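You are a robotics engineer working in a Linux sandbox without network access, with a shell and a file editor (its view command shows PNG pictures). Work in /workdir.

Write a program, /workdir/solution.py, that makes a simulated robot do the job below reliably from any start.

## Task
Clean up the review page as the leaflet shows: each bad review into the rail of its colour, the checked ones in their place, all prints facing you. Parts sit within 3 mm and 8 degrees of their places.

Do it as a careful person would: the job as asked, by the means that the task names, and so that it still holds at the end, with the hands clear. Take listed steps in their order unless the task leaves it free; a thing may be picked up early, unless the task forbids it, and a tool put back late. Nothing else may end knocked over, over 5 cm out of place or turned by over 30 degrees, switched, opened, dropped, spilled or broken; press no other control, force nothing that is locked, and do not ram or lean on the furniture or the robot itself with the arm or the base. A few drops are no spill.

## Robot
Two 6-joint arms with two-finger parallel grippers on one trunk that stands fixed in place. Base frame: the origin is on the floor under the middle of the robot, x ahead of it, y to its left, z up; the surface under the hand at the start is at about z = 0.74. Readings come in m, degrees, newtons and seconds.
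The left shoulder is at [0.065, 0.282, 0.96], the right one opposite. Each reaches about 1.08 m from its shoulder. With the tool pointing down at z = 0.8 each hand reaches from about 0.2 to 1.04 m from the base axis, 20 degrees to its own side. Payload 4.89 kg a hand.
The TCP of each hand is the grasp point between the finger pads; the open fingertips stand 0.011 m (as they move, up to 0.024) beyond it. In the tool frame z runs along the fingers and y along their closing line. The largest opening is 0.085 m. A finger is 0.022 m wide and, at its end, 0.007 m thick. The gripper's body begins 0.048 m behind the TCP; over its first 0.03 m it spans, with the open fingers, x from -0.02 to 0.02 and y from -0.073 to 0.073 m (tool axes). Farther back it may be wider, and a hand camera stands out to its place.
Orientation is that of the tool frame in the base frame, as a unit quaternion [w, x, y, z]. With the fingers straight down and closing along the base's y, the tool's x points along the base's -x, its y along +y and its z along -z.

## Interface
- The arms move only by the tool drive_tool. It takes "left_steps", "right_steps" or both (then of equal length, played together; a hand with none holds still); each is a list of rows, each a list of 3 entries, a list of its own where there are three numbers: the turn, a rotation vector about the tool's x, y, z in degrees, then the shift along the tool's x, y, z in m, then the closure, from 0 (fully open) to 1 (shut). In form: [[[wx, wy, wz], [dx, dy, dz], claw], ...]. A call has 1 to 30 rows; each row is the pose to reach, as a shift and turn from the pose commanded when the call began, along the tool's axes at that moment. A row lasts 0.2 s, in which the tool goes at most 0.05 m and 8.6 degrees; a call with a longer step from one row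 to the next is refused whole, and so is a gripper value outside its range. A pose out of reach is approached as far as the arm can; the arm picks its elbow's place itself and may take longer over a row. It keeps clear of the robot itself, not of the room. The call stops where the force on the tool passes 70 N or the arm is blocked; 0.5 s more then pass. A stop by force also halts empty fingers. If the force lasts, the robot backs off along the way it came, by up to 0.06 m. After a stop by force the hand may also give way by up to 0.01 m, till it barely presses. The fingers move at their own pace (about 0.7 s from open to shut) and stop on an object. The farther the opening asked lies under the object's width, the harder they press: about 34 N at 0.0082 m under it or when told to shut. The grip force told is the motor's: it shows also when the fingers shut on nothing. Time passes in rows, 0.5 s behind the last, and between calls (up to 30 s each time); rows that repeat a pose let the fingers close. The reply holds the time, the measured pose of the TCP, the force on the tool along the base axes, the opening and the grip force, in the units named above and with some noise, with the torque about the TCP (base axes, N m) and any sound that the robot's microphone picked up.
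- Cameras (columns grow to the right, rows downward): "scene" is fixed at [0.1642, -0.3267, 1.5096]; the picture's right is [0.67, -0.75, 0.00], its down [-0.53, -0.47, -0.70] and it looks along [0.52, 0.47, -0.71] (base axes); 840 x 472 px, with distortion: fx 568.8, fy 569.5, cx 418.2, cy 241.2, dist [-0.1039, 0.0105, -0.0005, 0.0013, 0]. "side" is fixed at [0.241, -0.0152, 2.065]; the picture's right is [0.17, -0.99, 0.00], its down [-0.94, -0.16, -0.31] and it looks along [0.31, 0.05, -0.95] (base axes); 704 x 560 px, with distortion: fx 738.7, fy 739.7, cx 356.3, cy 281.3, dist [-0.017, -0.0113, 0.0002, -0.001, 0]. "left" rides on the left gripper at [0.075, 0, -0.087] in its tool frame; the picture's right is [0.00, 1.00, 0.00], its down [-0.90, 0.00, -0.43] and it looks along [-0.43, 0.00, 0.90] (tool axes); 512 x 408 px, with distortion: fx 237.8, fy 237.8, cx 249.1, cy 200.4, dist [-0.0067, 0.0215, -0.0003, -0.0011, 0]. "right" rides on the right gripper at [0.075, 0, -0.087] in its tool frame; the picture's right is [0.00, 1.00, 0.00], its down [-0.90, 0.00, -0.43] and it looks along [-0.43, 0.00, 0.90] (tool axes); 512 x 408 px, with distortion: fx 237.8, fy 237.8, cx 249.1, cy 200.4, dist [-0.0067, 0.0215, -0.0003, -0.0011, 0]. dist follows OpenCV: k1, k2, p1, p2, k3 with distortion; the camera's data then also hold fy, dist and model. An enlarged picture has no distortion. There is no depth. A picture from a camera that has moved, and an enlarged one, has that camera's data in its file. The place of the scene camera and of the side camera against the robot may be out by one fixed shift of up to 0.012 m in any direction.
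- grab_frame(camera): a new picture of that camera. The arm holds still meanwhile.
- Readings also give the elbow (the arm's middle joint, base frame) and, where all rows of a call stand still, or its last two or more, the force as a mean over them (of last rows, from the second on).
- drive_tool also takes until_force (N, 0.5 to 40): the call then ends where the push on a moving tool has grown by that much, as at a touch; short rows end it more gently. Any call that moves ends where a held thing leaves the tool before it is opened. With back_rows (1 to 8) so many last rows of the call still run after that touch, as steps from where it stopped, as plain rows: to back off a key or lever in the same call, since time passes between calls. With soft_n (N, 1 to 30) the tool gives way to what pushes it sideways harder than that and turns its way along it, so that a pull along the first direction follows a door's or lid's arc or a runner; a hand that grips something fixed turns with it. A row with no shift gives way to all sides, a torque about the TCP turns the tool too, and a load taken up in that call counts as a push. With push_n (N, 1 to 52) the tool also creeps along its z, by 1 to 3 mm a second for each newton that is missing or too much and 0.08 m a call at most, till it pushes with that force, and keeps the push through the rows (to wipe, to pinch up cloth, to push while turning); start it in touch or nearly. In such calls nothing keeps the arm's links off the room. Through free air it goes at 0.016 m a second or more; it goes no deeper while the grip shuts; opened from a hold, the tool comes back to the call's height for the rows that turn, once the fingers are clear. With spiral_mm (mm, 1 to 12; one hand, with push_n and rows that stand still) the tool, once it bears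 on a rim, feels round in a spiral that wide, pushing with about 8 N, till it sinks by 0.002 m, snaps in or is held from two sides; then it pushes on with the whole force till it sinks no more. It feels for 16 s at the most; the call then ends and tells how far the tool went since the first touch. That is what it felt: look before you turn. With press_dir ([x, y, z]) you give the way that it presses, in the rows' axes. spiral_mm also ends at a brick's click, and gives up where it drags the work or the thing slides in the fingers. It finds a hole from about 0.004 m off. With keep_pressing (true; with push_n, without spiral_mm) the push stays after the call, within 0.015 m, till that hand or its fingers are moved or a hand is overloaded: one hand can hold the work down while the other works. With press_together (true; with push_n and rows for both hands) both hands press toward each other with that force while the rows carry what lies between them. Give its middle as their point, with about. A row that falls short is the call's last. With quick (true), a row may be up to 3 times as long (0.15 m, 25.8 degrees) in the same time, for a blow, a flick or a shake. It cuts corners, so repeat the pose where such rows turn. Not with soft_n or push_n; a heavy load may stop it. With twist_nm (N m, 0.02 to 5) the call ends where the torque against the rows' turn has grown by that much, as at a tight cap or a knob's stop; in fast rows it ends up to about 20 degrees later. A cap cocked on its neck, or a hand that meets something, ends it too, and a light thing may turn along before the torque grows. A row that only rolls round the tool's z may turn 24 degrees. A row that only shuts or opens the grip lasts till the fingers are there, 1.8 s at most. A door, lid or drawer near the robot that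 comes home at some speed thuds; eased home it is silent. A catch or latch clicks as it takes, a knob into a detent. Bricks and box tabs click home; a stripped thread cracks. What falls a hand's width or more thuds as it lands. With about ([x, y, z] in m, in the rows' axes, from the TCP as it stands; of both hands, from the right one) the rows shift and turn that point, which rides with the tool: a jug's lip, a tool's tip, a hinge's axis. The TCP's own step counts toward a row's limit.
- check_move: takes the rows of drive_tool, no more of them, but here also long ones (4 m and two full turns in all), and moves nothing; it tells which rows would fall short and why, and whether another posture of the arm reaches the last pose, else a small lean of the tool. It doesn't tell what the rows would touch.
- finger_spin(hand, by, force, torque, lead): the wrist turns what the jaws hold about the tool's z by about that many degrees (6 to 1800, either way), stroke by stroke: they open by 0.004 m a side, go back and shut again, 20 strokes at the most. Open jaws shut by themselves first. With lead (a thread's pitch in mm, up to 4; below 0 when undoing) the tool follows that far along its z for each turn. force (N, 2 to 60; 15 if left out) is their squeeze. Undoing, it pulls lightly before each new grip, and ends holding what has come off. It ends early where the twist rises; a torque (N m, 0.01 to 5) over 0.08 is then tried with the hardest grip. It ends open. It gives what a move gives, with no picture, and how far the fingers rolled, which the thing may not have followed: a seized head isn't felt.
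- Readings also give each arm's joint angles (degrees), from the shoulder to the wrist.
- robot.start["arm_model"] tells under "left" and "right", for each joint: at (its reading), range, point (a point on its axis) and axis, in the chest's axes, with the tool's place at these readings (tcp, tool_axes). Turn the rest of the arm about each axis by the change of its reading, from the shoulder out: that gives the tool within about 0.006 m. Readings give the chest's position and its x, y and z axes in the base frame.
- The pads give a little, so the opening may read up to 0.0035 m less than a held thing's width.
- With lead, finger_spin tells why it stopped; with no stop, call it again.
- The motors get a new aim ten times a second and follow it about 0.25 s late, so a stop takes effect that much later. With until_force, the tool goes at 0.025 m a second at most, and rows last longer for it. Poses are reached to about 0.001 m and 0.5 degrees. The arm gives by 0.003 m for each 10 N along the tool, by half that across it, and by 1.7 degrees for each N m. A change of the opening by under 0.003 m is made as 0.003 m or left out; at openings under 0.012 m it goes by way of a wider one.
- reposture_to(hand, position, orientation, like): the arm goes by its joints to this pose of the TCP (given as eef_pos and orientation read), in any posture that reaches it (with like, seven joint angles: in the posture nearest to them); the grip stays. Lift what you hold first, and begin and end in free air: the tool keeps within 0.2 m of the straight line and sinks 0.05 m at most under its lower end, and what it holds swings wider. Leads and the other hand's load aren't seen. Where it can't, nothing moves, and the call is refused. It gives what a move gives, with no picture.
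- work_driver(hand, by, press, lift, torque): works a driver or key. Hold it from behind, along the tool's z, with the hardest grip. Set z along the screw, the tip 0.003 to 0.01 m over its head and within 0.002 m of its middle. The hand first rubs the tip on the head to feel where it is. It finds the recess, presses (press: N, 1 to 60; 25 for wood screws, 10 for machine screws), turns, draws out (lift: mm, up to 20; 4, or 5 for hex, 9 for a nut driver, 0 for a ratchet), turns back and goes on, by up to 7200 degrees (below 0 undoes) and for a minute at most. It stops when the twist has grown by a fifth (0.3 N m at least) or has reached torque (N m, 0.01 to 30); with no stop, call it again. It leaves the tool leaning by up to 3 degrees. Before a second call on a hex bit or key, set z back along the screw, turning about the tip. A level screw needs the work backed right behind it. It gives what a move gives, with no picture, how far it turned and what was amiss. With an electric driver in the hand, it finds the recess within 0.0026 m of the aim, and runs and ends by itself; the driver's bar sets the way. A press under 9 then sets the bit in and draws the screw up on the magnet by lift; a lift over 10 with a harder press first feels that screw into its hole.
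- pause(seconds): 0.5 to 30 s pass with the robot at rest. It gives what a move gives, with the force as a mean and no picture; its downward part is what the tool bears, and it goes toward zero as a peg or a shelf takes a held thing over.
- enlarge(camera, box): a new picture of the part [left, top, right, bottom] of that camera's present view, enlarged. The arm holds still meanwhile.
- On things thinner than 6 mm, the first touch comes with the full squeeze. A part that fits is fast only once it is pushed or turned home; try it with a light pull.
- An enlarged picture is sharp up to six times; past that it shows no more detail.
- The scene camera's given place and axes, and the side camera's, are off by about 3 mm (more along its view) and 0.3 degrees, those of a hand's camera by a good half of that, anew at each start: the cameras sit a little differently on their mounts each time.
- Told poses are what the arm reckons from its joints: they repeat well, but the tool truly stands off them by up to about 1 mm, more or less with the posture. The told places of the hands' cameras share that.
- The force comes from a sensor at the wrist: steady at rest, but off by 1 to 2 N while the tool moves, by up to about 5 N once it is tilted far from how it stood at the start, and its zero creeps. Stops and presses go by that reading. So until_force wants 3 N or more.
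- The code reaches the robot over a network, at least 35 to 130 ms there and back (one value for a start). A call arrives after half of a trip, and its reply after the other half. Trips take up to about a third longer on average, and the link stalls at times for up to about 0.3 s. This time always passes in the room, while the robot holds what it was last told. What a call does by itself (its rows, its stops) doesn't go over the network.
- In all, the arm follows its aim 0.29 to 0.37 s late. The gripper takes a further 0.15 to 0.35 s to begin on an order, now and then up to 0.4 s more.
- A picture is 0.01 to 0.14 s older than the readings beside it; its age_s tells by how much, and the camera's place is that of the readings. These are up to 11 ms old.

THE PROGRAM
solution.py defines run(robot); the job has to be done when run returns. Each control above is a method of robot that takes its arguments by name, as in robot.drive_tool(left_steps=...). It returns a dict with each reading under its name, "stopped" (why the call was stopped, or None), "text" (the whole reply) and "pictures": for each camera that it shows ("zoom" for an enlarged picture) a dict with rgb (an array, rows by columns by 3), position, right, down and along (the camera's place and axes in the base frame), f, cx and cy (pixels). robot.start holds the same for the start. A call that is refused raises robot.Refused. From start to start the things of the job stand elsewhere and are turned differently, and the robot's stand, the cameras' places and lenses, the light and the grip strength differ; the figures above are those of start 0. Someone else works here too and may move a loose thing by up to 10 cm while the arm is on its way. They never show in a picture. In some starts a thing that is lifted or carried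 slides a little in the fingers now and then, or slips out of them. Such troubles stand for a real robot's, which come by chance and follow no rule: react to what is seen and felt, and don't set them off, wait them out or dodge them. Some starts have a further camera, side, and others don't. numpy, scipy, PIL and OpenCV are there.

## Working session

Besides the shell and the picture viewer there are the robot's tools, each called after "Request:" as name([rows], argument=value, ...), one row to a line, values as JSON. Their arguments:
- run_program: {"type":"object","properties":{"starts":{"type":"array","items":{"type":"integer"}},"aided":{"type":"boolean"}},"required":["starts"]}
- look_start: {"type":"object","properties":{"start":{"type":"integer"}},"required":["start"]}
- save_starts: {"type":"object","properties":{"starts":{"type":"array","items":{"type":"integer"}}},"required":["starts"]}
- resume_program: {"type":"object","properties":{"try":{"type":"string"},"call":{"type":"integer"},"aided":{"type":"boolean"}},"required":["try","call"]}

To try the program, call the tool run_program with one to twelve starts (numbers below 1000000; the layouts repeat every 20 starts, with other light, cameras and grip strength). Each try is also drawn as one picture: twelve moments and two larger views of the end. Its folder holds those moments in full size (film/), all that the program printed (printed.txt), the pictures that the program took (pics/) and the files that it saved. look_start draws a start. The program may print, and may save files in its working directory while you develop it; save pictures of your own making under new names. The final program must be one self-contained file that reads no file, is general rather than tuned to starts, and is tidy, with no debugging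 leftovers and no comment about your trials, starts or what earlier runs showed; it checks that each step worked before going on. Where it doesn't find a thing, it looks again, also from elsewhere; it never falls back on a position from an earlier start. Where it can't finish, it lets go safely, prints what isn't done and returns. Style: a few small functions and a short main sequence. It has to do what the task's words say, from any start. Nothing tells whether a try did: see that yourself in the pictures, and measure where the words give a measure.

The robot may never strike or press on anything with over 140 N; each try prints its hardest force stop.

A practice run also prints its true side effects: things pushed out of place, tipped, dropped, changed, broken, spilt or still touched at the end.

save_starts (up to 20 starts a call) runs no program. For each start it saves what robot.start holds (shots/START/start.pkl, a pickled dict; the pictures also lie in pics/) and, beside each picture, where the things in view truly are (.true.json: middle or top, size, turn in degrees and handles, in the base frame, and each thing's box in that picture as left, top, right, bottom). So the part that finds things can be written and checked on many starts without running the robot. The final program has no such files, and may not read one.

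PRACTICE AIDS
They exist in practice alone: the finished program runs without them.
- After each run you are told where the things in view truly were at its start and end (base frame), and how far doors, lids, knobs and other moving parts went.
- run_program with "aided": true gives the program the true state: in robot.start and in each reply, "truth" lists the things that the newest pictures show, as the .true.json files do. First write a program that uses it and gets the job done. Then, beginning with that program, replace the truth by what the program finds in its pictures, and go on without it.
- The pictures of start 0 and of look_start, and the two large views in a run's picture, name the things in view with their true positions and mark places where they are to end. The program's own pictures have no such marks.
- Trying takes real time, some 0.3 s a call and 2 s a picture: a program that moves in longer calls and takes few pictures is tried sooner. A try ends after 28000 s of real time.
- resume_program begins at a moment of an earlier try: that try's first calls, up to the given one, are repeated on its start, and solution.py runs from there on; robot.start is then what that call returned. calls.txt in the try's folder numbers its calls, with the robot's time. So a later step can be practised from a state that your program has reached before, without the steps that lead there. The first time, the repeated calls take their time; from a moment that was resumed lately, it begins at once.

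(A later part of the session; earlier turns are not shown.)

View /tmp/lastzooms_210.png

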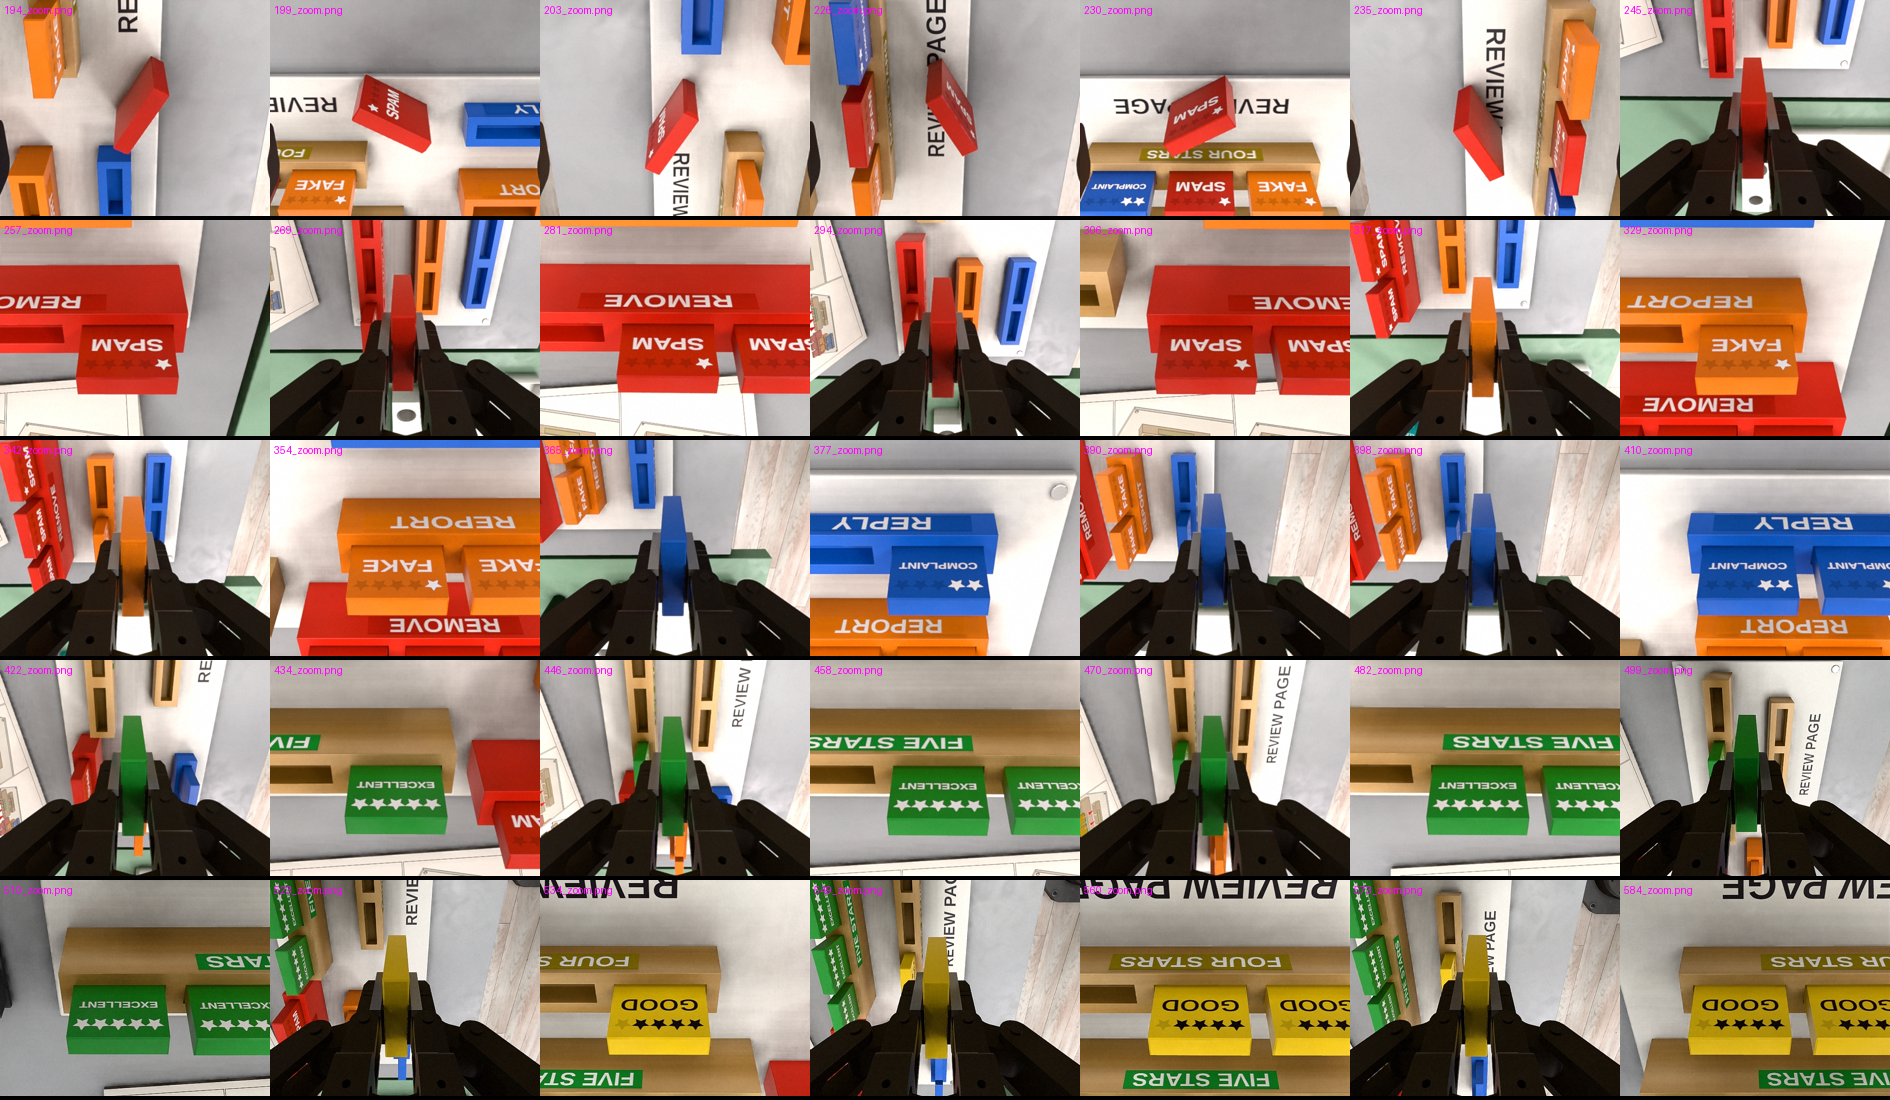

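View /tmp/lastzooms_211.png

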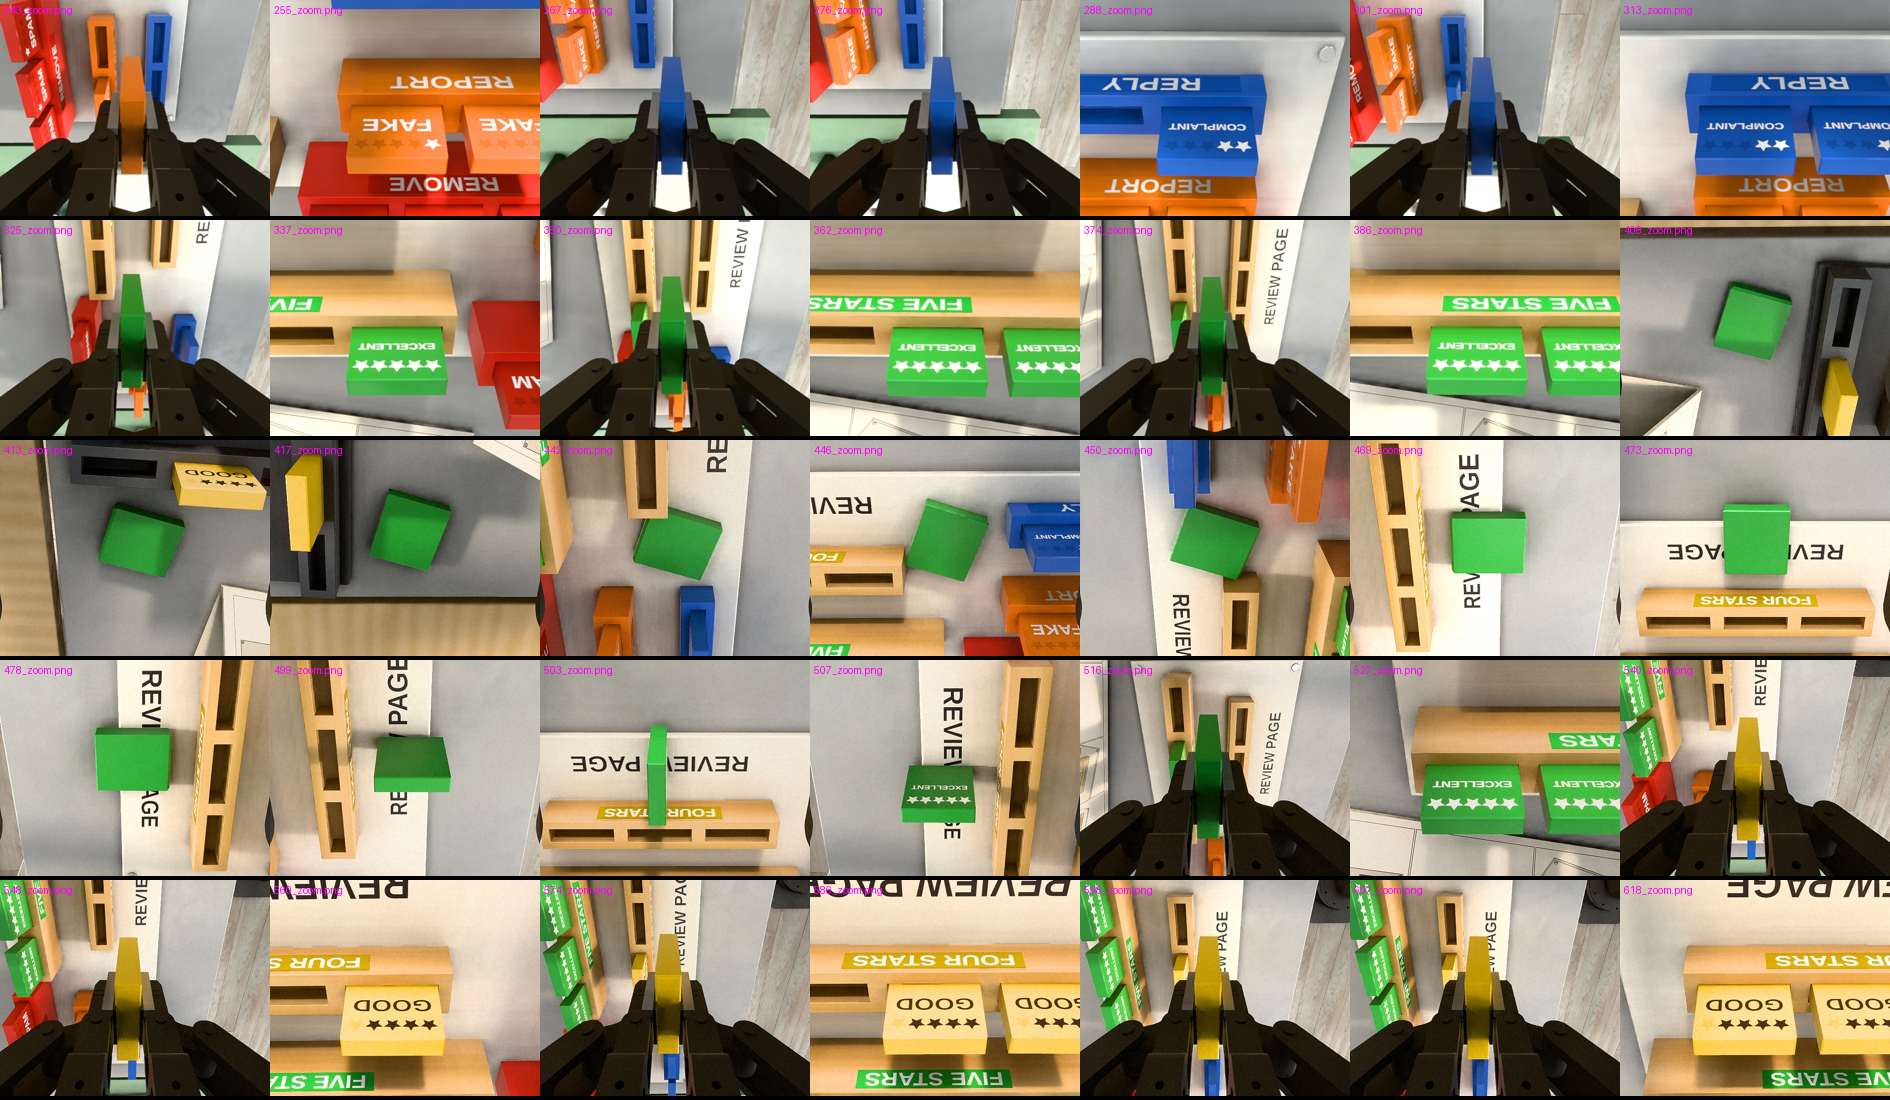

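View /tmp/lastzooms_219.png

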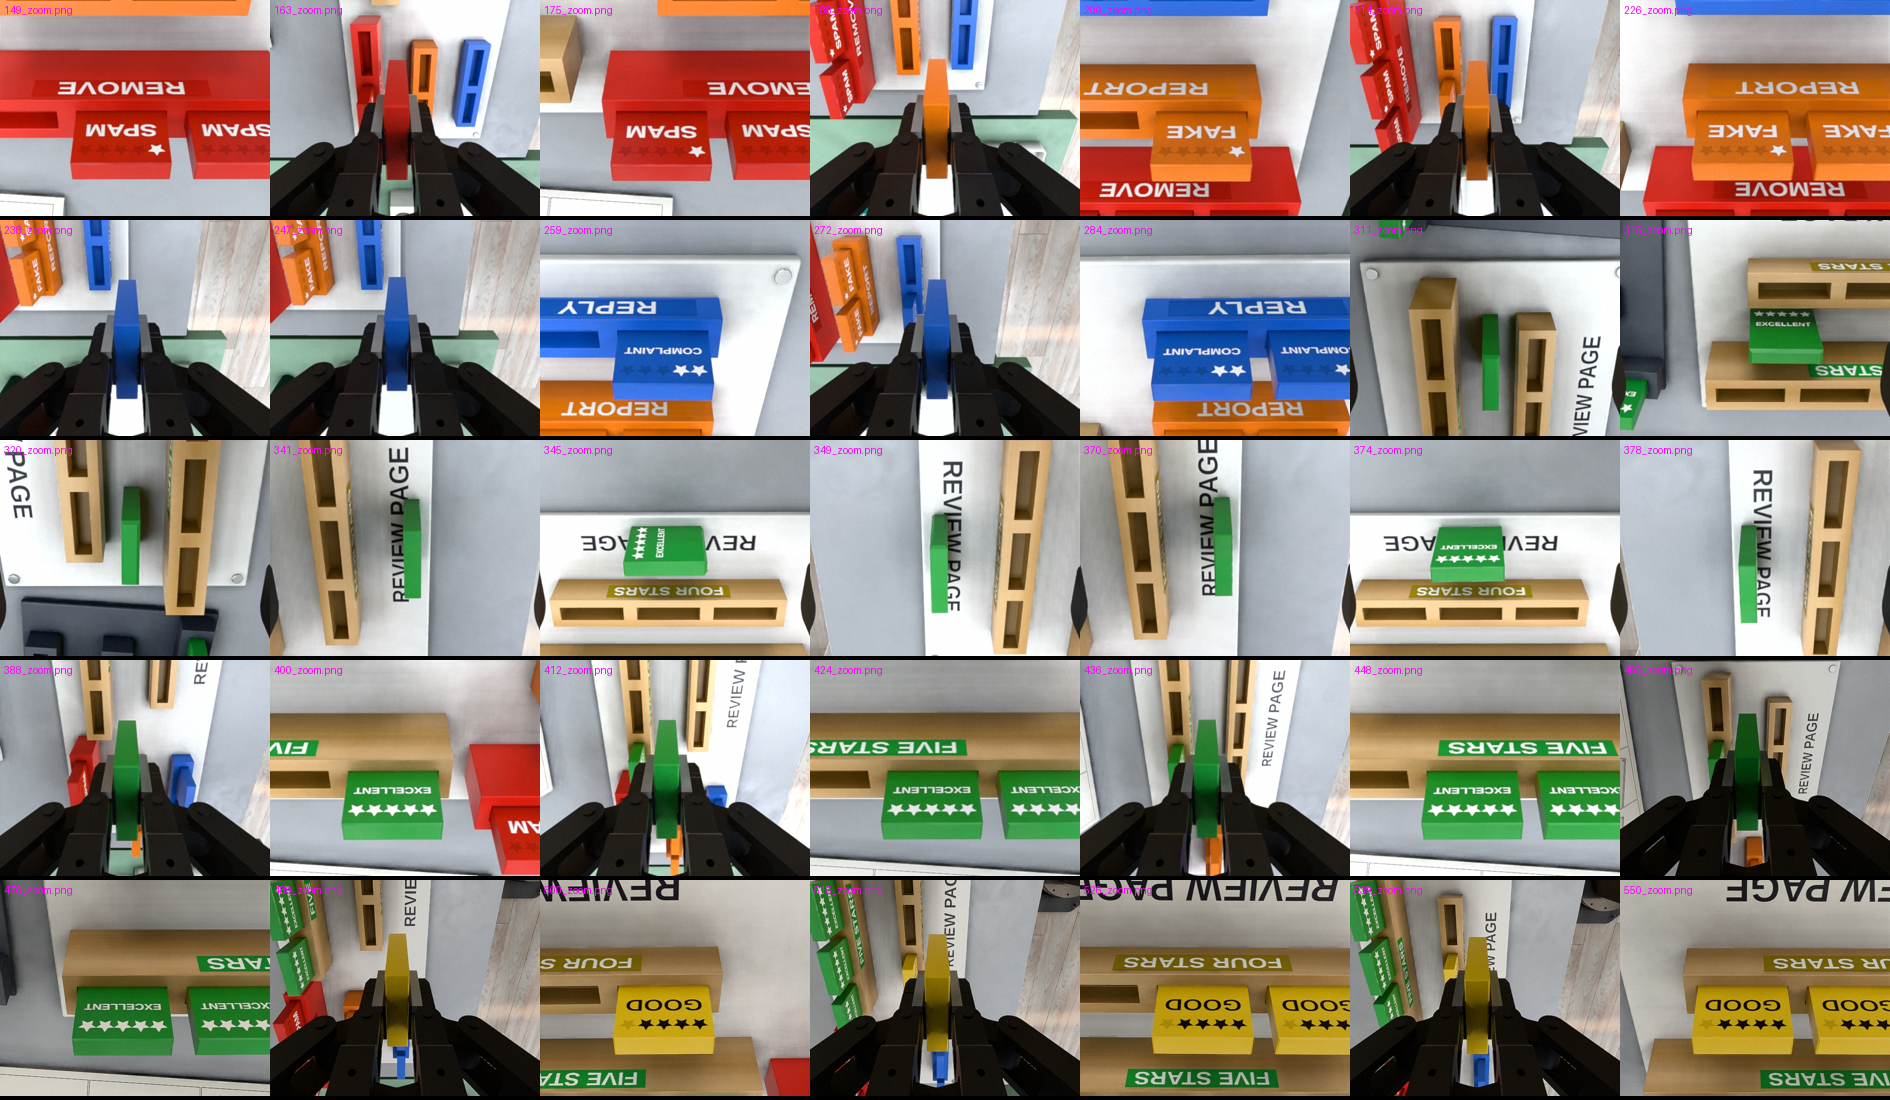

